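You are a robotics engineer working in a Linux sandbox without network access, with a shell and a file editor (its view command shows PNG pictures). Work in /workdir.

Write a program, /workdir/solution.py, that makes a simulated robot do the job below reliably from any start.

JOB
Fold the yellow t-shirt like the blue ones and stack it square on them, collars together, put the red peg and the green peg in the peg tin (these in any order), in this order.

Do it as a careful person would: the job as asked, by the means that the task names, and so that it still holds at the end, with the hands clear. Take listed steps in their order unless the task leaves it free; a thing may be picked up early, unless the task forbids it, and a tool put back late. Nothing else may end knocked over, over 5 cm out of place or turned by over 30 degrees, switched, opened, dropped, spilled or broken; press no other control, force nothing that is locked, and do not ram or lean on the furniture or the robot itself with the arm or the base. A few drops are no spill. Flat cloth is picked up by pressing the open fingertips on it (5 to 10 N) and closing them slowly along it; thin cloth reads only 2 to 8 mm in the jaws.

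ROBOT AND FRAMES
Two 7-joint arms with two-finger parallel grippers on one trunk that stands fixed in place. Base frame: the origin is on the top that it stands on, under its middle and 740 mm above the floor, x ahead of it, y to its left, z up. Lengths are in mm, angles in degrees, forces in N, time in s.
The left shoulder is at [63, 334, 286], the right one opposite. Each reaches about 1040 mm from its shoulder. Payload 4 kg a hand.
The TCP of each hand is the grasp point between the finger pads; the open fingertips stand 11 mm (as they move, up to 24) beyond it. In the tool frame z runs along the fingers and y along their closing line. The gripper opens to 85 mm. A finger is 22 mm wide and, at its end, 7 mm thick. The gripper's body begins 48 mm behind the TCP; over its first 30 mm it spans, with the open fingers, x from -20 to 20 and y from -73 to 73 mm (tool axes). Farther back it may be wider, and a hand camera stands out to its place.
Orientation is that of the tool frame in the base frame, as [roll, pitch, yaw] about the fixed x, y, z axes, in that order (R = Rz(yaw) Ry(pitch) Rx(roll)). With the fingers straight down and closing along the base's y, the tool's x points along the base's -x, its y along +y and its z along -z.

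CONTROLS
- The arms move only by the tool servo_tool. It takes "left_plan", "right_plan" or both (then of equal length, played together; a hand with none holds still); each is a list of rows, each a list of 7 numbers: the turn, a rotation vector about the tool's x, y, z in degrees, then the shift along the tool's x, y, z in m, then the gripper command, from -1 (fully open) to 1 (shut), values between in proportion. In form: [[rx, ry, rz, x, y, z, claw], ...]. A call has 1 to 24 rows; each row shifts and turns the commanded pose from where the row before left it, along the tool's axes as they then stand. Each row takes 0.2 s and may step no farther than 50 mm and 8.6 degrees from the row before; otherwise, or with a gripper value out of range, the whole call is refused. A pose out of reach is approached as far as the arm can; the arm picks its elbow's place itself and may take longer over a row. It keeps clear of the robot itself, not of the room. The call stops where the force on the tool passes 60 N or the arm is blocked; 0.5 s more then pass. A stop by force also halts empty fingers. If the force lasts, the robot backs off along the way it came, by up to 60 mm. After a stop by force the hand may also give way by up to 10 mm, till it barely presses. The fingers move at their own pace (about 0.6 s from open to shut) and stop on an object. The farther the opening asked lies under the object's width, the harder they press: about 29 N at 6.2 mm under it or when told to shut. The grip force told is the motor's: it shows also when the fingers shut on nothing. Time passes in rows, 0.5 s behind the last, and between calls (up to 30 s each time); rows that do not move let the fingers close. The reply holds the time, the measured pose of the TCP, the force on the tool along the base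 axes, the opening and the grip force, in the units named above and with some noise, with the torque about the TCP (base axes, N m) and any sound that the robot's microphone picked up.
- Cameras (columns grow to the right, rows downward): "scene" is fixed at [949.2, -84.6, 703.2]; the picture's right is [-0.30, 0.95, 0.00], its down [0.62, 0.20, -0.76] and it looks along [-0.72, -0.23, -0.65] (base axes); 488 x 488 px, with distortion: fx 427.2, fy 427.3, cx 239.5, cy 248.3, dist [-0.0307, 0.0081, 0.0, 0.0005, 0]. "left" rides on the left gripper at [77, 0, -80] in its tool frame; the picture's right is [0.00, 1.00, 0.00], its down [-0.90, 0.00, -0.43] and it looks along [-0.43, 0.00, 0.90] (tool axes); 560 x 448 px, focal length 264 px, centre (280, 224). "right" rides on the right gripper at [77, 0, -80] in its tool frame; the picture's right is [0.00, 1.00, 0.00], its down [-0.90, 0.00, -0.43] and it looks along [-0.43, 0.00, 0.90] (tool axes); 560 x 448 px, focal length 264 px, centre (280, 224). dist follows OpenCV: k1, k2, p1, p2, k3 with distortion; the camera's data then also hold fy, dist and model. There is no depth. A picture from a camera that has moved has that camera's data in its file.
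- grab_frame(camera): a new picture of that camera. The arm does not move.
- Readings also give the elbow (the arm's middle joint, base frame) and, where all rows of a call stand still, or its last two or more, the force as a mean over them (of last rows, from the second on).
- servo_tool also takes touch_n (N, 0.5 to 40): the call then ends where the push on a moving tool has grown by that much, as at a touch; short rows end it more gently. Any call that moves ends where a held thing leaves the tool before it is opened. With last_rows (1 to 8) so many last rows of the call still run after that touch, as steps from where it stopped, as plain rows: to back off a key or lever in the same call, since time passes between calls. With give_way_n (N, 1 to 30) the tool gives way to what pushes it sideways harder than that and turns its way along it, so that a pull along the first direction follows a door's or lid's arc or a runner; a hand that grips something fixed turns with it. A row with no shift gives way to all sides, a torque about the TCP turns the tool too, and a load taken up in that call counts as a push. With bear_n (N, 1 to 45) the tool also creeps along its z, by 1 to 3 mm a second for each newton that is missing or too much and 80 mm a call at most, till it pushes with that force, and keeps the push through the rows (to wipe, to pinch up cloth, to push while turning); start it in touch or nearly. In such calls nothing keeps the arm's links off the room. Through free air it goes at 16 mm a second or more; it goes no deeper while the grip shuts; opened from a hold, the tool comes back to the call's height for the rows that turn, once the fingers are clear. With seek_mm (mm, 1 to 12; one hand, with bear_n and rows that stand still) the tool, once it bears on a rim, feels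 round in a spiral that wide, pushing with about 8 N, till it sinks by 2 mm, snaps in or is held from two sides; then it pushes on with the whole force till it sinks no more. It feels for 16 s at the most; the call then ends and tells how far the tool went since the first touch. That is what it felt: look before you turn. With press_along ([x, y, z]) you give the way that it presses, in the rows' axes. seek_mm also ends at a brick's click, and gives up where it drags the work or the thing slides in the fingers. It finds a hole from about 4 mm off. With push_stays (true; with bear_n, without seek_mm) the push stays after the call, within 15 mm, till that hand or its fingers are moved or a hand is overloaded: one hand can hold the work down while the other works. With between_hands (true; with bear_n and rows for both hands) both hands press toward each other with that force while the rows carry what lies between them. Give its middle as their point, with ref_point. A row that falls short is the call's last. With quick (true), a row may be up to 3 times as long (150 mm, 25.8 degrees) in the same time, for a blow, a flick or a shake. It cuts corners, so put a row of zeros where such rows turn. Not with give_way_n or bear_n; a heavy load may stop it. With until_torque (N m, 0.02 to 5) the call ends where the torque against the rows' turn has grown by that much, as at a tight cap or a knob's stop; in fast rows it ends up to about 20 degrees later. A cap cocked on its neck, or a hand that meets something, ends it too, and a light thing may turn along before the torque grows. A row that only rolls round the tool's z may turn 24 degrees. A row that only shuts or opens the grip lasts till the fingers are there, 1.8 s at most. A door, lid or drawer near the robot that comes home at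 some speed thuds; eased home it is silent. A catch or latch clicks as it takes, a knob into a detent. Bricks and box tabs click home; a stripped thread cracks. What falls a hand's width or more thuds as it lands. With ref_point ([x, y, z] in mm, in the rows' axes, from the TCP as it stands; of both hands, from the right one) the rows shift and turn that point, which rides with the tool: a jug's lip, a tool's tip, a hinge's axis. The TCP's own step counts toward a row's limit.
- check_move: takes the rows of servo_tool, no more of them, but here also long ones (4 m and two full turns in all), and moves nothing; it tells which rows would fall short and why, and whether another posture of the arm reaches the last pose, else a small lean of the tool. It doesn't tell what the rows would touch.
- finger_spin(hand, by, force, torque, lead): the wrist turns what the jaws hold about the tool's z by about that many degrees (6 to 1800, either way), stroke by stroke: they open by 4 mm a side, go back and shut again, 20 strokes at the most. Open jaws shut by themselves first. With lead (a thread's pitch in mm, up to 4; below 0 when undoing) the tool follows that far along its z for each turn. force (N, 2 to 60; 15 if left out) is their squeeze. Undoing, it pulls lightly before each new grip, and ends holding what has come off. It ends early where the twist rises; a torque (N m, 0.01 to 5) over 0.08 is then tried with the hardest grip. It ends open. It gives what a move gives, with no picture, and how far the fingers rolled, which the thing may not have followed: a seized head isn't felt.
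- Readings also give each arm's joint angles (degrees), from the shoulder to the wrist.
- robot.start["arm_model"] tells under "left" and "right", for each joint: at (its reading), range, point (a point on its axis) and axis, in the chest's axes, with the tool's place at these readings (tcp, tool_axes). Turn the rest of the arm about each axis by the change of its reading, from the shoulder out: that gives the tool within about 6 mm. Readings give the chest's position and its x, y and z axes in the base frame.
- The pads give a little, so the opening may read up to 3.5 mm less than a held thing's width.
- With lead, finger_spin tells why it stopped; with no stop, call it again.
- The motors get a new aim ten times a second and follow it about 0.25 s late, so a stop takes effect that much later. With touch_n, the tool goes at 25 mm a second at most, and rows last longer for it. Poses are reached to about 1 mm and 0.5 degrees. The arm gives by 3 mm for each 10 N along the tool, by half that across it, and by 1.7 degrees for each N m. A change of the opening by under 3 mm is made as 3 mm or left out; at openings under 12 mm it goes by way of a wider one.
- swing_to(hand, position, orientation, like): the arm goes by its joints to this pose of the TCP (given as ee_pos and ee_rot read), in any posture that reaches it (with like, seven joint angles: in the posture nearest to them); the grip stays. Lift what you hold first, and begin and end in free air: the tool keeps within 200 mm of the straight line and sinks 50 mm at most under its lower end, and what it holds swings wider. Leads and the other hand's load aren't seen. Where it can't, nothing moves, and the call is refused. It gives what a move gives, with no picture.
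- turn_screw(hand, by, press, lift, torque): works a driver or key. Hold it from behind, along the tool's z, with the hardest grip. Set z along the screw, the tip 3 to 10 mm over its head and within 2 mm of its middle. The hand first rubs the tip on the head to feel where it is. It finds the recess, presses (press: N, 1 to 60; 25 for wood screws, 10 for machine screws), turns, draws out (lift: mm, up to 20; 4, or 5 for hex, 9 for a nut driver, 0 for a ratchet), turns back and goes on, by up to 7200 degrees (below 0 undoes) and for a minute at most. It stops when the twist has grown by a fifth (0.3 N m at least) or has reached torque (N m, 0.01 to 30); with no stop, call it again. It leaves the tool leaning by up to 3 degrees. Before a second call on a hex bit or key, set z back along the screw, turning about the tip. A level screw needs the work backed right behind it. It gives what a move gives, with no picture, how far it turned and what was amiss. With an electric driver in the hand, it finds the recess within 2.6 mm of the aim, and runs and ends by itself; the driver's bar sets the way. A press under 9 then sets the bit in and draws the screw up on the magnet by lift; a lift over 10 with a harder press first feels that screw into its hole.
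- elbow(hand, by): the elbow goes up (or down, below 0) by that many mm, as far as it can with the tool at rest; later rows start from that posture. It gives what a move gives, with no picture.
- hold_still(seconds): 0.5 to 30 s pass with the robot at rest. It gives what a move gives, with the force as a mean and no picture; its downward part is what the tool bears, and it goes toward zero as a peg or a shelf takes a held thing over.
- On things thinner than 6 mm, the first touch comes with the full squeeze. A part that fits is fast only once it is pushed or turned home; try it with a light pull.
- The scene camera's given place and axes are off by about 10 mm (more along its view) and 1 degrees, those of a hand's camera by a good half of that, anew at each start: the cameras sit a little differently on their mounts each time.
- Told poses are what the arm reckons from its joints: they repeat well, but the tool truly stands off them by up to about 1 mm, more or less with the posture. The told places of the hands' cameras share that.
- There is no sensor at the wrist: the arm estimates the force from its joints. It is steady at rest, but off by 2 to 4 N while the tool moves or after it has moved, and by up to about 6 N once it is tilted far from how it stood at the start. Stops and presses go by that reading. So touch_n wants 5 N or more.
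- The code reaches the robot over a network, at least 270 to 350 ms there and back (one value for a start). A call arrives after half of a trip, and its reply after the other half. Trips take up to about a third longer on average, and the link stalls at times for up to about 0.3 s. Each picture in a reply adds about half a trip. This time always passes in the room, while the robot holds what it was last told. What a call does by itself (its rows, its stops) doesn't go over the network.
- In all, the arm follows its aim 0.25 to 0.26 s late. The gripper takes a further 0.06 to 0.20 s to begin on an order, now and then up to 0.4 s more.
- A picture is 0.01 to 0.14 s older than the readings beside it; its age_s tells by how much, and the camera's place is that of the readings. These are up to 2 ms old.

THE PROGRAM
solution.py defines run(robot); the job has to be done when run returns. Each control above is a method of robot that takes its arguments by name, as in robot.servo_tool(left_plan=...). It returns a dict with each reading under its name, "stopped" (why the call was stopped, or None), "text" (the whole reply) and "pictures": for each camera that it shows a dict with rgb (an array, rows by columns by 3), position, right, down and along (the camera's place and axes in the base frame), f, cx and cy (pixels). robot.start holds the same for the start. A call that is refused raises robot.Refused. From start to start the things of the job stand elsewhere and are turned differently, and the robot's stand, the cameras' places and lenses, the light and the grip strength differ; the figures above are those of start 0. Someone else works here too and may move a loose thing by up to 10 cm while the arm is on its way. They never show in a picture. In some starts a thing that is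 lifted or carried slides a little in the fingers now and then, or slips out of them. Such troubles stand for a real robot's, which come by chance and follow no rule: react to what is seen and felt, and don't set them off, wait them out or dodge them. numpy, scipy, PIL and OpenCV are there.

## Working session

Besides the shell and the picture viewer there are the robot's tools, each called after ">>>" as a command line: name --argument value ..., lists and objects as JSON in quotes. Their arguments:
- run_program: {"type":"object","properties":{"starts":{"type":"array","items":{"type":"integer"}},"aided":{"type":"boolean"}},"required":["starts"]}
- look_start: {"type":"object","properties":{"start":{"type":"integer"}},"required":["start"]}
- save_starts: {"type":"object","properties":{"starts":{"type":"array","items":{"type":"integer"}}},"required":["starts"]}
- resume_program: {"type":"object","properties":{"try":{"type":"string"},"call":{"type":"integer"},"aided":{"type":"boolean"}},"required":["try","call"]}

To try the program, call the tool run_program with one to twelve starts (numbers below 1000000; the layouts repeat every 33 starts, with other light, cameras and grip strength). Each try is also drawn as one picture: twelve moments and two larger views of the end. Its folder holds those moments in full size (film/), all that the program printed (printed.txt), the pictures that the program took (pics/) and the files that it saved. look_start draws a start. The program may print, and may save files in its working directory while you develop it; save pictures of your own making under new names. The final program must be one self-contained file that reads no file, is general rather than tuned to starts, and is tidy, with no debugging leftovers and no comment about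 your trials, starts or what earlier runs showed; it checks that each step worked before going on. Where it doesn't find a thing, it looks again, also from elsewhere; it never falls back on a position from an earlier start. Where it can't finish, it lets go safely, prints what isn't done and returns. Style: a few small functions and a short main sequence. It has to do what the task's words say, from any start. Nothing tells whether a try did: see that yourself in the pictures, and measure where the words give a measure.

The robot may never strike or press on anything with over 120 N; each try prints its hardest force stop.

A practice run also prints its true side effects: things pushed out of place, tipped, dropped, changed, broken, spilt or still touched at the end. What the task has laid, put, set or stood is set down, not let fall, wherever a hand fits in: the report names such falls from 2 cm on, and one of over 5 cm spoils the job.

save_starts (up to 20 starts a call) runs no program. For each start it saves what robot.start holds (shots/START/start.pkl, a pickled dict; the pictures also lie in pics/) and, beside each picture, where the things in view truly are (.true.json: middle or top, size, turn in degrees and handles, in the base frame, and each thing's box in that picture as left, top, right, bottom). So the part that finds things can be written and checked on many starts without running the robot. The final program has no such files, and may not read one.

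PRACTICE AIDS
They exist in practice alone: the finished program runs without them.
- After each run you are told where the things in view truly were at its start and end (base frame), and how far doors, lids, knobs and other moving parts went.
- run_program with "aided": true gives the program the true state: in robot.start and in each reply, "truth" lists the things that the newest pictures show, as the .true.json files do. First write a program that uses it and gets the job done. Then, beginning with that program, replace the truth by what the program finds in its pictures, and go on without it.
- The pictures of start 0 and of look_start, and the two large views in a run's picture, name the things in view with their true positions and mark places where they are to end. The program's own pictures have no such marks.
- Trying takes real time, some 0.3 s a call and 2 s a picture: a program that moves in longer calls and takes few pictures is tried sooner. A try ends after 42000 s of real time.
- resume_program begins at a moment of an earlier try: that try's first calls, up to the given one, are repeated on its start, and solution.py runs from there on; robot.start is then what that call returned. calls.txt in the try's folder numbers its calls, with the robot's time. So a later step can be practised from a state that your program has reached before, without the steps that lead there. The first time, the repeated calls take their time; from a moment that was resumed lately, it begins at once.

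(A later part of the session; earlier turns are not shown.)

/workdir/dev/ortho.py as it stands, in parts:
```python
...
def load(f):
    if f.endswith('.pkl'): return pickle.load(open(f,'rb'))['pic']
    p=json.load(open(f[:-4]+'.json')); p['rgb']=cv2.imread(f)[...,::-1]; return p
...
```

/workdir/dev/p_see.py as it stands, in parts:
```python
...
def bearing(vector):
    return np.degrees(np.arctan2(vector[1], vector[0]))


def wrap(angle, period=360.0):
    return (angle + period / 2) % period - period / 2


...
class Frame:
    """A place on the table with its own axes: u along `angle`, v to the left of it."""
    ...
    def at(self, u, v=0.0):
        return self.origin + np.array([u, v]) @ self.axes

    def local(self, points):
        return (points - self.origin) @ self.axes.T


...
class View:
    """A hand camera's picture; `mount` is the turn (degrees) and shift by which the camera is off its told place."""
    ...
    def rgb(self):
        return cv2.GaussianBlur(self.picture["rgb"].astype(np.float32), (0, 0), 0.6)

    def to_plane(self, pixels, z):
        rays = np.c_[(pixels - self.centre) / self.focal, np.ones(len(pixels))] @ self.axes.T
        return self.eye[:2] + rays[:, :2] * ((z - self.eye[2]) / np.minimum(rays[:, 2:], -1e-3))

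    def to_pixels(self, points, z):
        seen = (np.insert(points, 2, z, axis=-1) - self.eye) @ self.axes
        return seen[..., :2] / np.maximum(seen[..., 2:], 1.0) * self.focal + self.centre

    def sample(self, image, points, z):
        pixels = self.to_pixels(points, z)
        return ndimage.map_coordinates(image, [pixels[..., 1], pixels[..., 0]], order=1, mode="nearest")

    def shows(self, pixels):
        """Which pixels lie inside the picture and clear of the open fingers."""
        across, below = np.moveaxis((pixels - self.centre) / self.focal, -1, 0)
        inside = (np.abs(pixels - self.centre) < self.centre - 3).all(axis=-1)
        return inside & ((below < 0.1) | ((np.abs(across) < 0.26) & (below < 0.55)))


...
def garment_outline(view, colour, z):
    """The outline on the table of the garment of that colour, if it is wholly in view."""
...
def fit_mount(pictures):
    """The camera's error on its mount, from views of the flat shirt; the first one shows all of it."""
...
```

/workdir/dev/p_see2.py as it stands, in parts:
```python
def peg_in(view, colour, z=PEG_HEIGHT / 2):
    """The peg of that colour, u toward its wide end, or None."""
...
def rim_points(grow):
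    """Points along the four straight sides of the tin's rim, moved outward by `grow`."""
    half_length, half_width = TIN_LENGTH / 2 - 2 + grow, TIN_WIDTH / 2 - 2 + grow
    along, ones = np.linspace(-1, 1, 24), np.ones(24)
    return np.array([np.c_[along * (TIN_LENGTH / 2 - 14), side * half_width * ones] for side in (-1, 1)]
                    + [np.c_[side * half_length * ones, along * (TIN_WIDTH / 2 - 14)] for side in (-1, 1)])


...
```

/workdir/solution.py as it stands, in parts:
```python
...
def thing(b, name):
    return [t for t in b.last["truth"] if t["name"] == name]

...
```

```bash
cd /workdir; cat dev/e4.py; cat dev/p_head.py dev/p_const.py dev/p_see.py
```

```text
def look(b, name):
    b.move(left=([200, 200, 260], down(184), -1), right=([400, -60, 400], down(184, 5), -1), step=48)
    b.shot("right", name); b.show("look")
    print(thing(b, "yellow t-shirt"))

def tuck(b, A, B, out, w0, shift, tag):
    pts = {"left": A, "right": B}
    u = (B - A) / np.linalg.norm(B - A)
    R = down(180 + np.degrees(np.arctan2(u[1], u[0]))); rots = {"left": R, "right": R}
    b.move(right=([*B, 150], R), left=([A[0] + 40, A[1], 150], R), step=48)
    pinch2(b, pts, rots, w0)
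    end = shift - w0 / 2 * out / np.linalg.norm(out) + 0 * out
    top = end - 180 * out
    along(b, pts, rots, [(top * 0.5 + 10 * out, 26 + 120), (top, 26 + 165)]); b.show("top")
    b.shot("scene", tag); b.shot("left", tag)
    along(b, pts, rots, [(end, 40)]); b.show("laid")
    b.shot("scene", tag); b.shot("right", tag)
    b.move(left=(None, None, claw(36)), right=(None, None, claw(36)), n=2)
    along(b, pts, rots, [(end + 12 * out, 75), (end + 12 * out, 130)], step=30); b.show("free")

def run(robot):
    b = Bot(robot); b.arms = {h: Arm(robot.start, h) for h in HANDS}
    w0 = {537: 40, 540: 55, 376: 30}[round(b.pos("left")[0])]
    s = thing(b, "yellow t-shirt")[0]
    swing(b, "left", [250, 200, 260], down(184))
    swing(b, "right", [400, -60, 400], down(184, 5)); b.shot("right", "start")
    c = np.array(s["own_corners"])[:, :2]; N = np.array(s["neck"][:2]); M = (c[0] + c[1]) / 2
    u = (M - N) / np.linalg.norm(M - N); v = np.array([-u[1], u[0]])
    tuck(b, N + 28 * u + 92 * v, M - 22 * u + 92 * v, v, w0, 70 * v + 15 * u, "t1")
    look(b, "t1")
    s = thing(b, "yellow t-shirt")[0]
    c = np.array(s["own_corners"])[:, :2]; N = np.array(s["neck"][:2]); M = c[0] + 166 * v
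    u = (M - N) / np.linalg.norm(M - N); v = np.array([-u[1], u[0]])
    tuck(b, N + 28 * u - 92 * v, M - 22 * u - 92 * v, -v, w0, -5 * v, "t2")
    look(b, "t2")
"""Fold the yellow t-shirt front up, stack it on the blue pile, then put both pegs in the tin.

Lengths are in mm and angles in degrees, in the robot's base frame.
"""
from dataclasses import dataclass

import cv2
import numpy as np
from scipy import ndimage
from scipy.optimize import least_squares, minimize
from scipy.spatial.transform import Rotation, Slerp

HANDS = ("left", "right")
CLOTH_Z = 3.0
PEG_LENGTH, PEG_HEIGHT = 82.0, 16.0
TIN_LENGTH, TIN_WIDTH, TIN_HEIGHT, TIN_FLOOR = 125.0, 75.0, 40.0, 4.0

# ---------------------------------------------------------------- geometry

def unit(angle):
    return np.array([np.cos(np.radians(angle)), np.sin(np.radians(angle))])


def bearing(vector):
    return np.degrees(np.arctan2(vector[1], vector[0]))


def wrap(angle, period=360.0):
    return (angle + period / 2) % period - period / 2


@dataclass
class Frame:
    """A place on the table with its own axes: u along `angle`, v to the left of it."""
    origin: np.ndarray
    angle: float

    @property
    def axes(self):
        return np.array([unit(self.angle), unit(self.angle + 90)])

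    def at(self, u, v=0.0):
        return self.origin + np.array([u, v]) @ self.axes

    def local(self, points):
        return (points - self.origin) @ self.axes.T


# ---------------------------------------------------------------- pictures

class View:
    """A hand camera's picture; `mount` is the turn (degrees) and shift by which the camera is off its told place."""

    def __init__(self, picture, mount=np.zeros(6)):
        self.picture = picture
        told = np.array([picture["right"], picture["down"], picture["along"]], float).T
        self.axes = told @ Rotation.from_rotvec(mount[:3], degrees=True).as_matrix()
        self.eye = np.array(picture["position"], float) + told @ mount[3:]
        self.focal = picture["f"]
        self.centre = np.array([picture["cx"], picture["cy"]]) - 0.5

    @property
    def rgb(self):
        return cv2.GaussianBlur(self.picture["rgb"].astype(np.float32), (0, 0), 0.6)

    def to_plane(self, pixels, z):
        rays = np.c_[(pixels - self.centre) / self.focal, np.ones(len(pixels))] @ self.axes.T
        return self.eye[:2] + rays[:, :2] * ((z - self.eye[2]) / np.minimum(rays[:, 2:], -1e-3))

    def to_pixels(self, points, z):
        seen = (np.insert(points, 2, z, axis=-1) - self.eye) @ self.axes
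        return seen[..., :2] / np.maximum(seen[..., 2:], 1.0) * self.focal + self.centre

    def sample(self, image, points, z):
        pixels = self.to_pixels(points, z)
        return ndimage.map_coordinates(image, [pixels[..., 1], pixels[..., 0]], order=1, mode="nearest")

    def shows(self, pixels):
        """Which pixels lie inside the picture and clear of the open fingers."""
        across, below = np.moveaxis((pixels - self.centre) / self.focal, -1, 0)
        inside = (np.abs(pixels - self.centre) < self.centre - 3).all(axis=-1)
        return inside & ((below < 0.1) | ((np.abs(across) < 0.26) & (below < 0.55)))


def strength(rgb, colour):
    """How strongly each pixel has that colour, whatever its brightness."""
    red, green, blue = np.moveaxis(rgb, -1, 0)
    lead = {"yellow": np.minimum(red, green) - blue, "blue": blue - np.maximum(red, green),
            "red": (red - green) - 1.5 * np.abs(green - blue), "green": green - np.maximum(red, blue)}[colour]
    return lead / (rgb.max(axis=-1) + 8)


LEVEL = {"yellow": 0.37, "blue": 0.08, "red": 0.2, "green": 0.14}
ZOOM = 3


def outlines(view, colour, bridge=0):
    """The outlines (pixels) of the patches of a colour, largest first; gaps of `bridge` pixels are closed."""
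    fine = cv2.resize(strength(view.rgb, colour), None, fx=ZOOM, fy=ZOOM, interpolation=cv2.INTER_LINEAR)
    mask = cv2.morphologyEx((fine > LEVEL[colour]).astype(np.uint8), cv2.MORPH_OPEN, np.ones((3, 3), np.uint8))
    if bridge:
        mask = cv2.morphologyEx(mask, cv2.MORPH_CLOSE, cv2.getStructuringElement(cv2.MORPH_ELLIPSE, (bridge * ZOOM | 1,) * 2))
    found = cv2.findContours(mask, cv2.RETR_EXTERNAL, cv2.CHAIN_APPROX_NONE)[0]
    found = sorted((c for c in found if len(c) > 60), key=cv2.contourArea, reverse=True)
    return [(c[:, 0] + 0.5) / ZOOM - 0.5 for c in found]


def area(points):
    return cv2.contourArea(points.astype(np.float32))


def resample(points, step=2.0):
    """A closed outline as evenly spaced points."""
    closed = np.vstack([points, points[:1]])
    way = np.r_[0, np.cumsum(np.linalg.norm(np.diff(closed, axis=0), axis=1))]
    marks = np.arange(0, way[-1], step)
    return np.c_[np.interp(marks, way, closed[:, 0]), np.interp(marks, way, closed[:, 1])]


def garment_outline(view, colour, z):
    """The outline on the table of the garment of that colour, if it is wholly in view."""
    for pixels in outlines(view, colour):
        points = view.to_plane(ndimage.gaussian_filter1d(pixels, 2.0, axis=0, mode="wrap"), z)
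        if 20e3 < area(points) < 300e3 and view.shows(pixels).mean() > 0.9 and np.abs(points).max() < 900:
            return resample(points)
    return None


def distance_to(outline):
    """A function that tells how far points lie outside (above 0) or inside that outline."""
    corner = outline.min(axis=0) - 60
    mask = np.zeros((np.ptp(outline, axis=0) + 120).astype(int), np.uint8)
    cv2.fillPoly(mask, [np.round((outline - corner)[:, ::-1] * 8).astype(np.int32)], 1, shift=3)
    field = ndimage.gaussian_filter(ndimage.distance_transform_edt(1 - mask) - ndimage.distance_transform_edt(mask), 1.0)
    return lambda points: ndimage.map_coordinates(field, (points - corner).T, order=1, mode="nearest")


def fit_mount(pictures):
    """The camera's error on its mount, from views of the flat shirt; the first one shows all of it."""
    whole = View(pictures[0])
    distance = distance_to(garment_outline(whole, "yellow", CLOTH_Z))
    edges = []
    for picture in pictures[1:]:
        for pixels in outlines(View(picture), "yellow")[:1]:
            edges.append((picture, pixels[View(picture).shows(pixels)][::8]))

    def misfit(mount):
        points = np.vstack([View(picture, mount).to_plane(pixels, CLOTH_Z) for picture, pixels in edges])
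        as_told = whole.to_plane(View(pictures[0], mount).to_pixels(points, CLOTH_Z), CLOTH_Z)
        return np.r_[distance(as_told), mount / [1, 1, 1, 5, 5, 5]]

    mount = np.zeros(6)
    for scale in (8.0, 1.5):
        fit = least_squares(lambda step: misfit(mount + step - 1), np.ones(6), loss="cauchy", f_scale=scale, diff_step=0.02)
        mount = mount + fit.x - 1
    return mount, np.median(np.abs(fit.fun))


# ---------------------------------------------------------------- finding the things

def span(points, axis, at, band=6.0):
    """The lowest and highest value of one coordinate where the other is near `at`."""
    near = points[np.abs(points[:, 1 - axis] - at) < band, axis]
    if len(near) < 2:
        return np.nan, np.nan
    middle = (near.min() + near.max()) / 2
    return np.median(near[near <= middle]), np.median(near[near >= middle])


@dataclass
class Shirt:
    """A shirt lying flat: u runs from the middle of the neck to the hem."""
    frame: Frame
    shape: np.ndarray

    @property
    def length(self):
        return span(self.shape, 0, 0, 40)[1]

    @property
    def outline(self):
        return self.frame.origin + self.shape @ self.frame.axes


def flat_shirt(outline):
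    """Sets the shirt's axis on the outline's line of symmetry, starting at the end with the sleeves."""
    distance, middle = distance_to(outline), outline.mean(axis=0)

    def lopsided(line):
        frame = Frame(middle + line[1] * unit(line[0] + 90), line[0])
        return np.minimum(np.abs(distance(frame.origin + (frame.local(outline[::3]) * [1, -1]) @ frame.axes)), 20).mean()

    angle = min(np.arange(-90, 90, 3.0), key=lambda a: lopsided([a, 0]))
    angle, offset = minimize(lopsided, [angle, 0], method="Nelder-Mead",
                             options={"initial_simplex": [[angle, 0], [angle + 2, 0], [angle, 4]]}).x
    frame = Frame(middle + offset * unit(angle + 90), angle)
    shape = frame.local(outline)
    if shape[np.abs(shape[:, 1]).argmax(), 0] > 0:
        frame.angle = wrap(angle + 180)
    frame.origin = frame.at(span(frame.local(outline), 0, 0, 12)[0])
    return Shirt(frame, frame.local(outline))


def follow_shirt(shirt, outline, part, shift):
    """The shirt's frame now, found by laying the `part` of its shape that is still flat on the new outline."""
    distance = distance_to(outline)

    def moved(step):
        return Frame(shirt.frame.origin + shift + step[:2] - 1, shirt.frame.angle + step[2] - 1)

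    def misfit(step):
        frame = moved(step)
        return distance(frame.origin + shirt.shape[part] @ frame.axes)

    step = np.ones(3)
    for scale in (20.0, 3.0):
        fit = least_squares(misfit, step, loss="cauchy", f_scale=scale)
        step = fit.x
    return Shirt(moved(step), shirt.shape), np.percentile(np.abs(fit.fun), 85)


@dataclass
class Block:
    """Something folded: u runs from the middle of its collar end to its far edge."""
    frame: Frame
    length: float
    width: float
    outline: np.ndarray

    @property
    def corners(self):
        return np.array([self.frame.at(u, v * self.width / 2) for u in (0, self.length) for v in (-1, 1)])


def fit_block(outline, toward=None):
    """The rectangle on the sides of a folded garment. Its collar end is the hollow one, unless `toward` tells."""
    box = cv2.boxPoints(cv2.minAreaRect(outline.astype(np.float32)))
    frame = Frame(box.mean(axis=0), bearing(max(box[1] - box[0], box[2] - box[1], key=np.linalg.norm)))
    if toward is not None:
        frame.angle = toward + wrap(frame.angle - toward, 90)
    for _ in range(2):
        shape = frame.local(outline)
        stations = np.linspace(shape[:, 0].min() + 35, shape[:, 0].max() - 25, 15)
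        sides = np.array([span(shape, 1, u) for u in stations])
        slope, offset = np.polyfit(stations, sides.mean(axis=1), 1)
        frame = Frame(frame.at(0, offset), frame.angle + np.degrees(np.arctan(slope)))
    width, shape = np.median(np.diff(sides)), frame.local(outline)
    hollow = np.abs(np.array(span(shape, 0, 0, 20)) - [shape[:, 0].min(), shape[:, 0].max()])
    if toward is None and hollow[1] > hollow[0]:
        frame.angle, shape = frame.angle + 180, -shape
    near, far = shape[:, 0].min(), span(shape, 0, 0, width / 3)[1]
    return Block(Frame(frame.at(near), wrap(frame.angle)), far - near, width, outline)
```

```bash
cd /workdir; cat dev/p_see2.py; cat dev/t1.py dev/t2.py; cat dev/e5.py; cat dev/sheet.py dev/ortho.py
```

```text
def peg_in(view, colour, z=PEG_HEIGHT / 2):
    """The peg of that colour, u toward its wide end, or None."""
    best = None
    for pixels in outlines(view, colour, bridge=4):
        hull = cv2.convexHull(view.to_plane(pixels, z).astype(np.float32))[:, 0].astype(float)
        if not view.shows(pixels).all() or not 400 < area(hull) < 3500:
            continue
        points = resample(hull, 1.0)
        frame = Frame(points.mean(axis=0), bearing(np.linalg.svd(points - points.mean(axis=0), full_matrices=False)[2][0]))
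        shape = frame.local(points)
        frame.origin = frame.at((shape[:, 0].min() + shape[:, 0].max()) / 2)
        ends = np.array([span(frame.local(points), 1, u) for u in (-22, 22)])
        frame = Frame(frame.at(0, ends.mean()), frame.angle + np.degrees(np.arctan(np.diff(ends.mean(axis=1))[0] / 44)))
        if np.ptp(ends[0]) > np.ptp(ends[1]):
            frame.angle += 180
        misfit = abs(np.ptp(shape[:, 0]) - PEG_LENGTH)
        if misfit < 16 and np.ptp(shape[:, 1]) < 40 and (best is None or misfit < best[0]):
            best = misfit, frame


def rim_points(grow):
    """Points along the four straight sides of the tin's rim, moved outward by `grow`."""
    half_length, half_width = TIN_LENGTH / 2 - 2 + grow, TIN_WIDTH / 2 - 2 + grow
    along, ones = np.linspace(-1, 1, 24), np.ones(24)
    return np.array([np.c_[along * (TIN_LENGTH / 2 - 14), side * half_width * ones] for side in (-1, 1)]
                    + [np.c_[side * half_length * ones, along * (TIN_WIDTH / 2 - 14)] for side in (-1, 1)])


def tin_in(view):
    """The tin, found by its bright rim, u along its length, or None."""
    light = np.log(view.rgb[..., 2] + 8)
    cell = 2.0
    steps = np.arange(-300, 300, cell)
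    grid = view.to_plane(view.centre[None] - [0, 50], TIN_HEIGHT) + np.stack(np.meshgrid(steps, steps, indexing="ij"), -1)
    ridges = cv2.morphologyEx(view.sample(light, grid, TIN_HEIGHT), cv2.MORPH_TOPHAT, np.ones((7, 7), np.uint8))
    ridges = cv2.GaussianBlur(np.minimum(ridges, 0.25) * view.shows(view.to_pixels(grid, TIN_HEIGHT)), (0, 0), 1.0)
    guesses = []
    for angle in np.arange(-90, 90, 4.0):
        scores = []
        for side in rim_points(0):
            kernel = np.zeros((81, 81), np.float32)
            np.add.at(kernel, tuple(np.round(side @ Frame(0, angle).axes / cell + 40).astype(int).T), 1)
            scores.append(cv2.filter2D(ridges, -1, kernel, borderType=cv2.BORDER_CONSTANT))
        score = np.prod(np.maximum(scores, 0), axis=0)
        guesses.append((score.max(), *grid.reshape(-1, 2)[score.argmax()], angle))

    def contrast(pose):
        axes = Frame(0, pose[2]).axes
        inner, rim, outer = (view.sample(light, pose[:2] + rim_points(g) @ axes, TIN_HEIGHT) for g in (-4.5, 0, 4.5))
        return (np.tanh((rim - inner) * 3) + np.tanh((rim - outer) * 3)).mean(axis=1)

    fits = [minimize(lambda pose: -contrast(pose).mean(), guess[1:], method="Nelder-Mead",
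                     options={"initial_simplex": guess[1:] + np.vstack([np.zeros(3), 2 * np.eye(3)])})
            for guess in sorted(guesses, reverse=True)[:4]]
    pose = min(fits, key=lambda fit: fit.fun).x
    tin_in.score = contrast(pose)
    return Frame(pose[:2], pose[2]) if contrast(pose).min() > 0.15 and contrast(pose).mean() > 0.4 else None
import pickle,glob,time
exec(open('dev/p_head.py').read()+open('dev/p_const.py').read()+open('dev/p_see.py').read().replace('mean() > 0.9','mean() > 0.7'))
np.set_printoptions(precision=1,suppress=True,linewidth=200)
M={}
for d in sorted(glob.glob('runs/007*')):
    S=[pickle.load(open(f,'rb')) for f in sorted(glob.glob(d+'/shot*'))]; P=[s['pic'] for s in S]
    t0=time.time()
    m,e=fit_mount([P[1],P[0],P[2],P[3]]); M[d]=m; t1=time.time()-t0
    sh=flat_shirt(garment_outline(View(P[1],m),'yellow',3))
    T={t['name']:t for s in S for t in s['truth']}
    top=[t for s in S for t in s['truth'] if t['name'].startswith('folded') and t['centre'][2]>20][0]
    c=np.array(T['yellow t-shirt']['own_corners'])[:2,:2].mean(0)
    b=fit_block(garment_outline(View(P[4],m),'blue',32))
    print(d[-7:],m,'%.2f %.1fs'%(e,t1),'neck',sh.frame.origin-T['yellow t-shirt']['neck'][:2],'hem',sh.frame.at(sh.length)-c,'| pile',b.frame.at(b.length/2)-top['centre'][:2],np.array([b.frame.angle-top['yaw']+90,b.length,b.width]))
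print([ (v,np.array(span(sh.shape,0,v,3))) for v in (0,55,70,95,120,140)], sh.shape.min(0), sh.shape.max(0), sh.shape[sh.shape[:,1].argmax()],span(sh.shape,1,300))
pickle.dump(M,open('dev/mounts007.pkl','wb'))
import pickle,glob,time
exec(''.join(open(f'dev/p_{n}.py').read() for n in ('head','const','see','see2')))
np.set_printoptions(precision=1,suppress=True,linewidth=200)
M=pickle.load(open('dev/mounts007.pkl','rb'))
for d in sorted(glob.glob('runs/007*')):
    S=[pickle.load(open(f,'rb')) for f in sorted(glob.glob(d+'/shot*'))]; P=[s['pic'] for s in S]
    T={t['name']:t for s in S for t in s['truth'] if 'centre' in t}
    out=[d[-7:]]
    for k in (1,5,7):
        v=View(P[k],M[d])
        for c in ('red','green'):
            if k==7: continue
            f=peg_in(v,c); t=T[c+' peg']
            out.append(f and np.r_[f.origin-t['centre'][:2],wrap(f.angle-t['yaw']-180)])
    print(*out); out=['      tin']
    for k in (1,4,5,6,7):
        t0=time.time(); f=tin_in(View(P[k],M[d]))
        out+=[f and np.r_[f.origin-[330,-475],f.angle],'%.2f/%.2f'%(tin_in.score.min(),tin_in.score.mean())]
    print(*out,'%.1f'%(time.time()-t0))

def run(robot):
    b = Bot(robot); b.arms = {h: Arm(robot.start, h) for h in HANDS}
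    swing(b, "left", [380, 480, 300], down(184))
    swing(b, "right", [330, -170, 380], down(100)); b.shot("right", "v1")
    for i, (p, R) in enumerate([([400, -100, 420], down(180, 0)), ([400, -150, 180], down(190, 0)), ([330, -120, 380], down(270, 0)), ([350, 200, 300], down(270, 0)),
                                ([430, -420, 230], down(180, 0)), ([330, -475, 130], down(180, 0)), ([330, -475, 130], down(120, 0))]):
        if i == 4: b.move(right=([400, -100, 300], down(200)), step=48)
        b.move(right=(p, R), step=48); b.shot("right", f"v{i+2}")
    print(round(time.time() - b.t0))
import sys,glob,cv2,numpy as np,os
# sheet.py RUN [cols] [scale] [from:to]
d=sorted(glob.glob(f'/workdir/runs/{int(sys.argv[1]):03d}_*'))[0]
cols=int(sys.argv[2]) if len(sys.argv)>2 else 3
s=float(sys.argv[3]) if len(sys.argv)>3 else 1
fs=[f for f in sorted(glob.glob(d+'/pics/*.png')) if not os.path.basename(f).startswith('000')]
if len(sys.argv)>4:
    a=sys.argv[4]
    if ':' in a: fs=fs[slice(*[int(x) if x else None for x in a.split(':')])]
    else: fs=[fs[int(i)] for i in a.split(',')]
W,H=int(560*s),int(448*s)
ims=[]
for f in fs:
    im=cv2.imread(f); k=min(W/im.shape[1],H/im.shape[0]); im=cv2.resize(im,None,fx=k,fy=k,interpolation=cv2.INTER_CUBIC if k>1 else cv2.INTER_AREA)
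    o=np.zeros((H,W,3),np.uint8); o[:im.shape[0],:im.shape[1]]=im[:H,:W]
    cv2.putText(o,os.path.basename(f)[:-4],(4,16),0,0.5,(0,0,255),2); ims.append(o)
while len(ims)%cols: ims.append(np.zeros((H,W,3),np.uint8))
cv2.imwrite('/tmp/a.png',np.vstack([np.hstack(ims[i:i+cols]) for i in range(0,len(ims),cols)]))
print(len(fs))
import sys,glob,pickle,cv2,numpy as np,json
def load(f):
    if f.endswith('.pkl'): return pickle.load(open(f,'rb'))['pic']
    p=json.load(open(f[:-4]+'.json')); p['rgb']=cv2.imread(f)[...,::-1]; return p
def ortho(p,z,x0,x1,y0,y1,s):
    X,Y=np.meshgrid(np.arange(x0,x1,s),np.arange(y0,y1,s),indexing='ij')
    D=np.stack([X,Y,X*0+z],-1)-np.array(p['position'])
    d=D@np.array(p['along']); a=D@np.array(p['right'])/d; b=D@np.array(p['down'])/d
    im=cv2.remap(np.ascontiguousarray(p['rgb'][...,::-1]),(a*p['f']+p['cx']-.5).astype('f4'),(b*p['f']+p['cy']-.5).astype('f4'),cv2.INTER_CUBIC)
    for x in range(int(np.ceil(x0/50))*50,int(x1),50):
        for y in range(int(np.ceil(y0/50))*50,int(y1),50):
            cv2.circle(im,(int((y-y0)/s),int((x-x0)/s)),2 if x%100==0 and y%100==0 else 1,(0,0,255),-1)
    return im
if __name__=='__main__':
    z,x0,x1,y0,y1,s,cols=map(float,sys.argv[1].split(','))
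    ims=[]
    for g in sys.argv[2:]:
        for f in sorted(glob.glob(g)):
            im=ortho(load(f),z,x0,x1,y0,y1,s); cv2.putText(im,f[5:].replace('start','').replace('shot_','').replace('pics/','')[:-4],(2,12),0,0.42,(0,0,160),1); ims.append(im)
    cols=int(cols)
    while len(ims)%cols: ims.append(ims[0]*0)
    cv2.imwrite('/tmp/a.png',np.vstack([np.hstack(ims[i:i+cols]) for i in range(0,len(ims),cols)]))
```

```bash
cd /workdir; ls runs/006_start0 runs/006_start0/pics; cat runs/006_start0/calls.txt; cat runs/006_start0/printed.txt | cut -c1-400
```

```text
runs/006_start0:
calls.txt
film
film.png
pics
printed.txt
shot_01_start_right.pkl
shot_02_t1_scene.pkl
shot_03_t1_left.pkl
shot_04_t1_scene.pkl
shot_05_t1_right.pkl
shot_06_t1_right.pkl
shot_07_t2_scene.pkl
shot_08_t2_left.pkl
shot_09_t2_scene.pkl
shot_10_t2_right.pkl
shot_11_t2_right.pkl
solution.py

runs/006_start0/pics:
000_left.json
000_left.png
000_right.json
000_right.png
000_scene.json
000_scene.png
005_right.json
005_right.png
014_scene.json
014_scene.png
015_left.json
015_left.png
017_scene.json
017_scene.png
018_right.json
018_right.png
023_right.json
023_right.png
032_scene.json
032_scene.png
033_left.json
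033_left.png
035_scene.json
035_scene.png
036_right.json
036_right.png
041_right.json
041_right.png
1 9.7 s swing_to
2 15.7 s swing_to
3 16.0 s grab_frame
4 19.1 s servo_tool
5 20.5 s servo_tool
6 21.8 s servo_tool
7 23.6 s servo_tool
8 32.4 s servo_tool
9 35.2 s servo_tool
10 35.6 s grab_frame
11 36.0 s grab_frame
12 39.9 s servo_tool
13 40.2 s grab_frame
14 40.7 s grab_frame
15 42.5 s servo_tool
16 44.2 s servo_tool
17 47.2 s servo_tool
18 47.5 s grab_frame
19 50.9 s servo_tool
20 52.8 s servo_tool
21 54.2 s servo_tool
22 56.7 s servo_tool
23 64.6 s servo_tool
24 68.3 s servo_tool
25 68.7 s grab_frame
26 69.1 s grab_frame
27 72.9 s servo_tool
28 73.2 s grab_frame
29 73.6 s grab_frame
30 75.4 s servo_tool
31 77.8 s servo_tool
32 81.2 s servo_tool
33 81.5 s grab_frame
swing left [ 33.  -7.  -1. 123.  -0.  65. -38.] 0 -> [32.6, -7.5, -1.4, 122.6, -0.2, 64.8, -37.8] None
swing right [ 41.  13.   1.  74.   3.  88. -36.] 0 -> [40.0, 13.4, -0.5, 74.2, 3.2, 88.3, -36.7] None
press t=23.6 real 121 | l [107.9 -46.7  24.6] [179.8, -0.1, 3.7] F[-0.8  0.9  7.7] w40.3 g1.4 | r [492.  -18.6  24.7] [-179.7, 0.0, 4.0] F[-1.2  0.1  6.9] w40.7 g0.5
shut t=32.4 real 303 | l [108.7 -46.7  26.4] [179.4, -0.3, 3.9] F[ 0.4 -0.8  8.3] w4.0 g5.1 | r [492.7 -18.2  26.2] [-179.6, -0.3, 4.0] F[-0.1  1.   6.8] w4.8 g6.6
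top t=35.2 real 356 | l [ 131.2 -175.2  186.3] [-179.5, 0.3, 3.8] F[ 0.2 -0.2 -1.1] w4.0 g4.9 | r [ 514.9 -148.2  187.5] [-179.8, 0.2, 4.0] F[-1.   0.7 -1.2] w4.4 g5.7
laid t=39.9 real 468 | l [118.3   3.7  38.8] [179.9, 0.1, 4.4] F[-0.3 -0.2  0.2] w4.0 g5.3 | r [503.1  31.8  38.8] [-180.0, -0.1, 4.1] F[-0.9  0.6 -1.3] w4.4 g5.2
free t=44.2 real 526 | l [118.1  16.9 130.5] [179.8, 0.0, 3.8] F[ 1.9 -1.   0.1] w35.9 g0.1 | r [501.8  44.1 130.8] [179.6, -0.1, 4.1] F[ 0.1  0.3 -0.7] w36.3 g0.1
look t=47.2 real 537 | l [198.7 199.4 260.6] [-179.9, 0.0, 4.0] F[0.3 0.2 0.8] w85.3 g0.2 | r [401.8 -60.4 399.2] [179.9, -4.7, 4.1] F[ 0.5  0.4 -1.6] w84.8 g0.1
[{'name': 'yellow t-shirt', 'centre': [302.0, -89.0, 4.0], 'corners': [[520.0, 51.0, 16.0], [106.0, 19.0, 17.0], [207.0, -320.0, 2.0], [545.0, -204.0, 2.0]], 'top_z': 19.0, 'own_corners': [[545.0, -204.0, 2.0], [527.0, -10.0, 2.0], [188.0, -119.0, 1.0], [207.0, -320.0, 2.0]], 'lies_open': 0.8, 'neck': [100.0, -76.0, 2.0]}]
press t=56.7 real 596 | l [ 136.1 -166.6   24.8] [179.9, -0.1, 5.2] F[0.5 0.6 8.4] w39.7 g0.7 | r [ 519.5 -131.3   24.6] [179.8, -0.1, 5.0] F[-1.2 -0.5  6.5] w40.3 g1.1
shut t=64.6 real 741 | l [ 136.2 -166.6   26.5] [-179.8, -0.3, 5.0] F[1.1 2.1 6.7] w4.8 g7.1 | r [ 520.3 -131.1   26.4] [179.7, -0.2, 5.0] F[-1.   0.1  8. ] w4.8 g5.2
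top t=68.3 real 802 | l [119.6  30.8 186.5] [-179.9, 0.1, 4.9] F[1.6 0.2 0.2] w4.4 g6.2 | r [502.8  60.2 186.4] [-179.9, 0.2, 5.0] F[-0.3  0.3 -0.2] w4.4 g3.8
laid t=72.9 real 884 | l [ 135.  -150.1   41.1] [179.7, 0.1, 5.0] F[ 1.2  1.4 -0.1] w4.4 g6.4 | r [ 517.1 -116.6   39.8] [-179.9, 0.3, 5.0] F[ 0.5  0.7 -1. ] w4.4 g3.7
free t=77.8 real 930 | l [ 135.  -162.6  128.6] [179.8, 0.1, 4.9] F[-0.4 -0.5 -1.1] w36.3 g0.2 | r [ 518.8 -128.6  130.1] [-179.8, -0.2, 5.0] F[ 0.   0.1 -1.5] w36.3 g0.0
look t=81.2 real 938 | l [199.  199.1 262.6] [-179.8, 0.0, 4.3] F[-0.3  0.1 -0.9] w85.3 g0.2 | r [399.8 -58.7 398.7] [179.7, -5.0, 3.8] F[-1.5 -0.3 -1.2] w85.3 g0.2
[{'name': 'yellow t-shirt', 'centre': [299.0, -64.0, 7.0], 'corners': [[520.0, 48.0, 5.0], [100.0, 8.0, 10.0], [118.0, -166.0, 17.0], [534.0, -132.0, 8.0]], 'top_z': 24.0, 'own_corners': [[531.0, -76.0, 2.0], [525.0, -21.0, 1.0], [190.0, -138.0, 1.0], [175.0, -18.0, 7.0]], 'lies_open': 0.52, 'neck': [102.0, -81.0, 2.0]}]
```

View /workdir/start0/pics/000_scene.png

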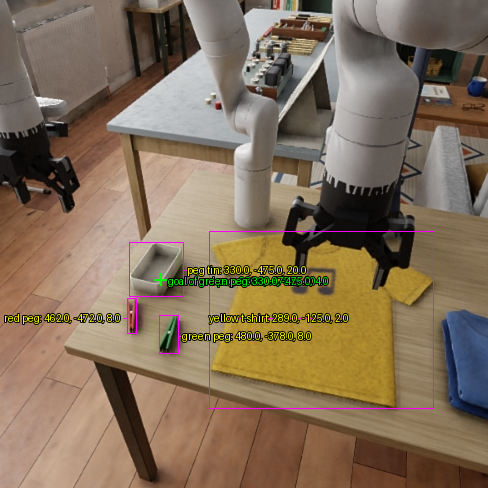

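```bash
cd /workdir; python3 dev/ortho.py 5,20,560,-260,420,1.0,3 'runs/006_start*/shot_11*'
```

```text
(no output)
```

View /tmp/a.png

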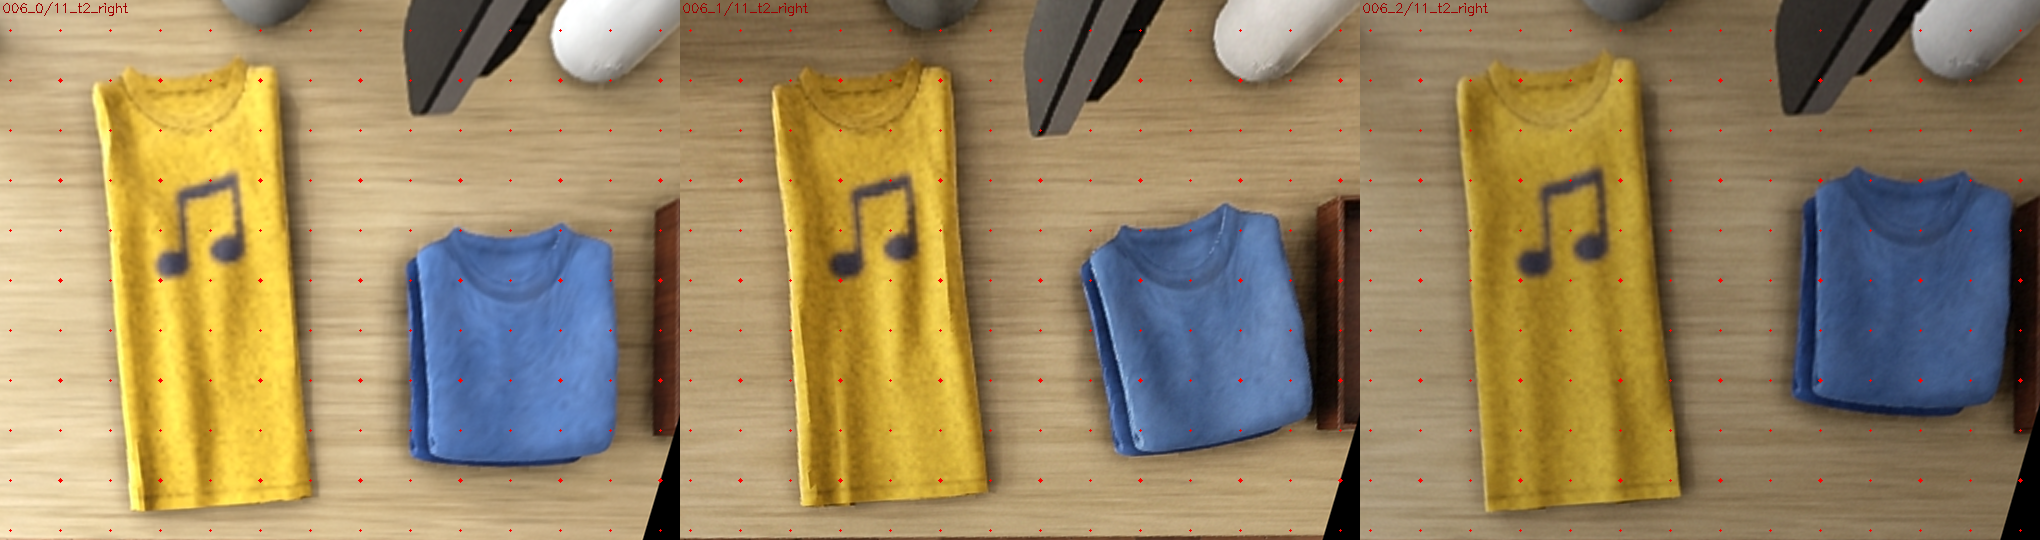

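```bash
cd /workdir; cat > dev/p_const.py <<'EOF'
HANDS = ("left", "right")
OPEN, SHUT = 85.0, 0.0
TIP = 23.0                      # from the TCP to the tips of nearly closed fingers
CLOTH_Z = 3.0
PEG_LENGTH, PEG_HEIGHT = 82.0, 16.0
TIN_LENGTH, TIN_WIDTH, TIN_HEIGHT, TIN_FLOOR = 125.0, 75.0, 40.0, 4.0
TRIES = 4


class Unfinished(Exception):
    """A step could not be done."""

EOF
cat > dev/p_move.py <<'EOF'


# ---------------------------------------------------------------- moving

def pose(place, z, facing, opening=OPEN, roll=0.0):
    """Fingertips at that place and height, pointing down; `facing` is the side that the hand's camera is on."""
    return np.array([*place, z, facing, roll, opening], float)


def tool(goal):
    """The TCP's position and rotation for a pose."""
    rotation = Rotation.from_euler("xyz", [180 + goal[4], 0, goal[3]], degrees=True)
    return goal[:3] - rotation.apply([0, 0, TIP]), rotation


def claw(opening):
    return float(1 - 2 * opening / OPEN)


class Rig:
    """The robot and its newest readings, moved by poses instead of rows."""

    def __init__(self, robot):
        self.robot, self.state = robot, robot.start
        self.aim = {}
        self.mount = np.zeros(6)

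    def measured(self, hand):
        return np.array(self.state[hand + "_ee_pos"]), Rotation.from_euler("xyz", self.state[hand + "_ee_rot"], degrees=True)

    def here(self, hand):
        position, rotation = self.measured(hand)
        return np.r_[position + rotation.apply([0, 0, TIP]), self.aim[hand][3:]]

    def holds(self, hand, least):
        return self.aim[hand][5] == SHUT and self.state[hand + "_width"] > least

    def swing(self, hand, goal):
        """Goes to a pose by the joints, into the elbow-up posture with the wrist in the middle of its range."""
        position, rotation = tool(goal)
        side = 1 if hand == "left" else -1
        heading = bearing(position - self.robot.start["arm_model"][hand]["point"][0])
        like = [-side * heading, 20, 0, 90, 0, 70, side * (heading - goal[3])]
        self.state = self.robot.swing_to(hand=hand, position=position.tolist(), like=[float(q) for q in like],
                                         orientation=rotation.as_euler("xyz", degrees=True).tolist())
        self.aim[hand] = goal

    def rows(self, hand, poses):
        (position, rotation), rows = self.measured(hand), []
        for goal in poses:
            place, turned = tool(goal)
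            rows.append([*(rotation.inv() * turned).as_rotvec(degrees=True).tolist(),
                         *(rotation.inv().apply(place - position) / 1000).tolist(), claw(goal[5])])
            position, rotation = place, turned
        return rows

    def go(self, ways, step=44.0, **options):
        """Leads each hand through its list of poses, in step with the other. Tells whether all arrived."""
        ways = {hand: np.array([self.here(hand), *way]) for hand, way in ways.items()}
        legs = np.abs(np.diff(list(ways.values()), axis=1))
        counts = np.maximum(np.linalg.norm(legs[..., :3], axis=-1) / step, np.hypot(legs[..., 3], legs[..., 4]) / 7.5)
        counts = np.maximum(np.ceil(counts.max(axis=0)), 1).astype(int)
        paths = {hand: np.vstack([np.linspace(a, b, n + 1)[1:] for a, b, n in zip(way, way[1:], counts)])
                 for hand, way in ways.items()}
        for first in range(0, counts.sum(), 24):
            plans = {hand + "_plan": self.rows(hand, path[first:first + 24]) for hand, path in paths.items()}
            self.state = self.robot.servo_tool(**plans, **options)
            done = {hand: path[first:first + 24] for hand, path in paths.items()}
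            for hand, part in done.items():
                self.aim[hand] = self.reached(hand, part) if self.state["stopped"] else part[-1]
            if self.state["stopped"] or any(np.linalg.norm((self.here(h) - done[h][-1])[:3]) > 15 for h in done):
                return False
        return True

    def reached(self, hand, poses):
        """The one of these poses that the hand stands nearest to."""
        position, rotation = self.measured(hand)
        return min(poses, key=lambda goal: np.linalg.norm(tool(goal)[0] - position)
                   + 300 * (rotation.inv() * tool(goal)[1]).magnitude())

    def grip(self, hands, openings, **options):
        """Sets the fingers to one opening after the other, with the hands at rest."""
        self.state = self.robot.servo_tool(**{hand + "_plan": [[0, 0, 0, 0, 0, 0, claw(opening)] for opening in openings]
                                              for hand in hands}, **options)
        for hand in hands:
            self.aim[hand] = np.r_[self.aim[hand][:5], openings[-1]]

    def rise(self, hands, z):
        """Straight up to at least that height."""
        low = [hand for hand in hands if self.here(hand)[2] < z - 3]
        if low:
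            self.go({hand: [np.r_[self.here(hand)[:2], z, self.aim[hand][3:]]] for hand in low})

    def picture(self):
        return self.robot.grab_frame(camera="right")["pictures"]["right"]

    def look(self, place, z, facing):
        """The right hand's view from there."""
        self.rise(["right"], min(z, 120))
        self.go({"right": [pose(place, z, facing, self.aim["right"][5] and OPEN)]})
        return View(self.picture(), self.mount)


def search(rig, name, finder, stations):
    """Looks from one station after the other until the finder sees the thing."""
    for station in stations:
        found = finder(rig.look(*station))
        if found is not None:
            return found
    raise Unfinished(f"the {name} was not found")


def around(place, z, reach=90.0):
    """Stations over a place and on all sides of it."""
    return [(place + shift, z, facing) for shift, facing in
            (((0, 0), 0), ((0, -reach), -30), ((reach, 0), 0), ((0, reach), 30), ((-reach, 0), 0))]
EOF
python3 - <<'EOF'
import re
s=open('/workdir/dev/p_see2.py').read()
i=s.index('def rim_points')
s=s[:i]+'''def rim_points(grow):
    """Points along the four straight sides of the tin's rim, moved outward by `grow`."""
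    half_length, half_width = TIN_LENGTH / 2 - 2 + grow, TIN_WIDTH / 2 - 2 + grow
    along, ones = np.linspace(-1, 1, 24), np.ones(24)
    return np.array([np.c_[along * (TIN_LENGTH / 2 - 14), side * half_width * ones] for side in (-1, 1)]
                    + [np.c_[side * half_length * ones, along * (TIN_WIDTH / 2 - 14)] for side in (-1, 1)])


def fit_rim(view, guesses, front_only=False):
    """The tin whose bright rim fits best near one of the guesses, or None."""
    light = np.log(view.rgb[..., 2] + 8)
    used = rim_points(0)[..., 0] > (10 if front_only else -np.inf)

    def contrast(tin):
        axes = Frame(0, tin[2]).axes
        inner, rim, outer = (view.sample(light, tin[:2] + rim_points(g) @ axes, TIN_HEIGHT) for g in (-4.5, 0, 4.5))
        lead = np.tanh((rim - inner) * 3) + np.tanh((rim - outer) * 3)
        return np.array([side[part].mean() for side, part in zip(lead, used) if part.any()])

    fits = [minimize(lambda tin: -contrast(tin).mean(), guess, method="Nelder-Mead",
                     options={"initial_simplex": guess + np.vstack([np.zeros(3), 2 * np.eye(3)])}) for guess in guesses]
    tin = min(fits, key=lambda fit: fit.fun).x
    note("rim", tin, contrast(tin))
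    return Frame(tin[:2], tin[2]) if contrast(tin).min() > 0.3 and contrast(tin).mean() > 0.7 else None


def tin_in(view):
    """The tin, u along its length and away from the robot, or None."""
    cell = 2.0
    steps = np.arange(-300, 300, cell)
    grid = view.to_plane(view.centre[None] - [0, 50], TIN_HEIGHT) + np.stack(np.meshgrid(steps, steps, indexing="ij"), -1)
    light = view.sample(np.log(view.rgb[..., 2] + 8), grid, TIN_HEIGHT)
    ridges = np.minimum(cv2.morphologyEx(light, cv2.MORPH_TOPHAT, np.ones((7, 7), np.uint8)), 0.25)
    ridges = cv2.GaussianBlur((ridges * view.shows(view.to_pixels(grid, TIN_HEIGHT))).astype(np.float32), (0, 0), 1.0)
    guesses = []
    for angle in np.arange(-90, 90, 4.0):
        score = 1.0
        for side in rim_points(0):
            kernel = np.zeros((81, 81), np.float32)
            np.add.at(kernel, tuple(np.round(side @ Frame(0, angle).axes / cell + 40).astype(int).T), 1)
            score = score * np.maximum(cv2.filter2D(ridges, -1, kernel, borderType=cv2.BORDER_CONSTANT), 0)
        guesses.append((score.max(), *grid.reshape(-1, 2)[score.argmax()], angle))
    return fit_rim(view, np.array(sorted(guesses, reverse=True))[:4, 1:])
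'''
open('/workdir/dev/p_see2.py','w').write(s)
EOF
cat > dev/p_start.py <<'EOF'


# ---------------------------------------------------------------- getting ready

LEFT_REST = pose((380, 480), 280, 0)


def sweep(sides, z):
    """Stations that cover the table in front of the robot, at these distances to the left."""
    return [((x, y), z, 0) for x in (345, 430) for y in sides]


def get_ready(rig):
    """Brings both arms into their working posture and finds how the right camera sits on its mount."""
    rig.swing("left", LEFT_REST)
    rig.swing("right", pose((345, -100), 400, 0))
    outline = search(rig, "yellow t-shirt", lambda view: garment_outline(view, "yellow", CLOTH_Z), sweep((-100, -220, 20), 400))
    middle = outline.mean(axis=0)
    for _ in range(TRIES):
        pictures = [rig.look(middle + shift, z, facing).picture for shift, z, facing in
                    (((50, 0), 400, 0), ((40, -50), 360, -80), ((110, -30), 160, 10), ((40, 0), 360, 90))]
        rig.mount, misfit = fit_mount(pictures)
        note("mount", rig.mount, misfit)
        if misfit < 1.5:
            return
    raise Unfinished("the views of the yellow t-shirt do not agree")
EOF
cat > dev/p_pegs.py <<'EOF'


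# ---------------------------------------------------------------- the pegs

PEG_GRIP_Z = 5.0
CARRY_Z = TIN_HEIGHT + PEG_GRIP_Z + 7


def find_tin(rig, near=None):
    stations = sweep((-450, -300, -150), 220)
    if near is None:
        near = search(rig, "peg tin", tin_in, stations)
    return search(rig, "peg tin", tin_in, [(near.at(-10), 125, near.angle)] + around(near.origin, 200) + stations)


def lies_in(tin, peg):
    ends = tin.local(np.array([peg.at(-PEG_LENGTH / 2), peg.at(PEG_LENGTH / 2)]))
    return (np.abs(ends) < [TIN_LENGTH / 2, TIN_WIDTH / 2]).all()


def pick_peg(rig, colour, peg):
    """Takes the peg by its middle, after a last look from just above it. Tells whether it is held."""
    for _ in range(TRIES):
        expected = peg
        peg = peg_in(rig.look(peg.origin, 80, wrap(peg.angle, 180)), colour)
        if peg is None:
            return False
        if np.linalg.norm(peg.origin - expected.origin) < 8:
            break
    facing = wrap(peg.angle, 180)
    note("peg", peg.origin, peg.angle)
    rig.go({"right": [pose(peg.origin, CARRY_Z, facing, 30)] * 2})
    if rig.go({"right": [pose(peg.origin, PEG_GRIP_Z, facing, 30)]}, step=8, touch_n=8):
        rig.grip(["right"], [SHUT] * 2)
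    note("grasp", rig.here("right"), rig.state["right_width"], rig.state["stopped"])
    rig.rise(["right"], CARRY_Z)
    return rig.holds("right", 6)


def carry_to_tin(rig, tin):
    """Brings the peg over the tin and makes sure that the tin is still there. Gives the tin, or None if the peg is lost."""
    for _ in range(TRIES):
        rig.go({"right": [pose(tin.origin, CARRY_Z, tin.angle, SHUT)]}, step=30)
        if not rig.holds("right", 6):
            return None
        seen = fit_rim(View(rig.picture(), rig.mount), [np.r_[tin.origin, tin.angle]], front_only=True)
        if seen is not None:
            return seen
        tin = search(rig, "peg tin", tin_in, around(tin.at(-50), 200) + sweep((-450, -300, -150), 220))
    raise Unfinished("the peg tin is not where it was seen")


def set_peg_down(rig, tin, side):
    """Lowers the peg into one half of the tin until it touches, and lets go unless it met the rim."""
    spot = tin.at(6 * side, 8 * side)
    rig.go({"right": [pose(spot, CARRY_Z, tin.angle, SHUT)]})
    rig.go({"right": [pose(spot, TIN_FLOOR + PEG_GRIP_Z, tin.angle, SHUT)]}, step=4, touch_n=6)
    z = rig.here("right")[2]
    note("set", rig.here("right"), rig.state["right_width"], rig.state["stopped"], rig.state["right_contact_force"])
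    if z < TIN_FLOOR + PEG_HEIGHT + PEG_GRIP_Z + 3:
        rig.go({"right": [pose(tin.at(6 * side, 6 * side), z + 1, tin.angle, rig.state["right_width"] + 9)] * 3})
    rig.rise(["right"], CARRY_Z)


def put_peg_in_tin(rig, colour, side, tin):
    """Gives the tin as it stands once the peg is seen lying in it."""
    for attempt in range(TRIES + 1):
        tin = find_tin(rig, tin)
        stations = [(tin.at(-10), 125, tin.angle), (tin.at(100), 220, 0)] + sweep((-450, -300, -150, 0), 220)
        peg = search(rig, colour + " peg", lambda view: peg_in(view, colour), stations)
        note(colour, tin.local(peg.origin), peg.angle - tin.angle)
        if lies_in(tin, peg):
            return tin
        if attempt < TRIES and pick_peg(rig, colour, peg):
            for _ in range(TRIES):
                seen = carry_to_tin(rig, tin) if rig.holds("right", 6) else None
                if seen is not None:
                    tin = seen
                    set_peg_down(rig, tin, side)
        if rig.holds("right", 6):
            break
        rig.grip(["right"], [OPEN])
    raise Unfinished(f"the {colour} peg could not be put in the tin")
EOF
cat > dev/hooks.py <<'EOF'


# ---- development hooks
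import pickle, time, traceback
np.set_printoptions(precision=1, suppress=True, linewidth=200)
_LOG = open("log.txt", "a")
_T0 = time.time()
_RIG = []
def note(*a):
    t = _RIG[0].state["time"] if _RIG else 0
    print("%.0f/%.0f" % (t, time.time() - _T0), *[np.round(x, 2) if isinstance(x, float) else x for x in a], file=_LOG, flush=True)
_n = [0]
def _picture(self, cam="right"):
    r = self.robot.grab_frame(camera=cam); _n[0] += 1
    pickle.dump({"pic": r["pictures"][cam], "truth": r.get("truth"), "mount": self.mount}, open(f"shot_{_n[0]:02d}_{cam}.pkl", "wb"))
    note("shot", _n[0], cam)
    return r["pictures"][cam]
Rig.picture = _picture
_go = Rig.go
def _go2(self, ways, *a, **k):
    ok = _go(self, ways, *a, **k)
    extra = [l for l in self.state["text"].split("\n") if "out of reach" in l or "sound" in l or "heard" in l or "short" in l]
    if not ok or extra:
        note("GO", ok, self.state["stopped"], extra, {h: (self.here(h), w[-1]) for h, w in ways.items()})
    return ok
Rig.go = _go2
_init = Rig.__init__
def _init2(self, robot):
    _init(self, robot); _RIG.append(self)
Rig.__init__ = _init2
def hands(rig, tag):
    note(tag, *[f"| {h[0]} {rig.here(h)} F{rig.state[h+'_contact_force']} w{rig.state[h+'_width']} g{rig.state[h+'_grip_force']}" for h in HANDS])
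EOF
cat > dev/e6.py <<'EOF'

def run(robot):
    rig = Rig(robot)
    try:
        get_ready(rig)
        note(rig.state["left_joint angles"], rig.state["right_joint angles"])
        tin = None
        for colour, side in (("red", -1), ("green", 1)):
            tin = put_peg_in_tin(rig, colour, side, tin)
        print("ok", rig.state["time"])
    except Exception:
        print(traceback.format_exc()[-600:])
EOF
cat > dev/b.sh <<'EOF'
#!/bin/bash
# b.sh main.py : parts + hooks + main -> solution.py
cd /workdir/dev
cat p_head.py p_const.py p_see.py p_see2.py p_move.py p_start.py $(ls p_shirt.py 2>/dev/null) p_pegs.py hooks.py "$1" > ../solution.py
python3 -m py_compile ../solution.py && echo built
EOF
chmod +x dev/b.sh; dev/b.sh e6.py
python3 - <<'EOF'
import pickle
s=pickle.load(open('/workdir/shots/0/start.pkl','rb'))
print(s['arm_model']['left']['point'][0], s['arm_model']['right']['point'][0], s['arm_model']['right']['range'])
EOF
```

```text
built
[60.0, 330.0, -128.3] [60.0, -330.0, -128.3] [[-175.0, 175.0], [-126.0, 126.0], [-175.0, 175.0], [2.0, 145.0], [-175.0, 175.0], [-117.0, 117.0], [-175.0, 175.0]]
```

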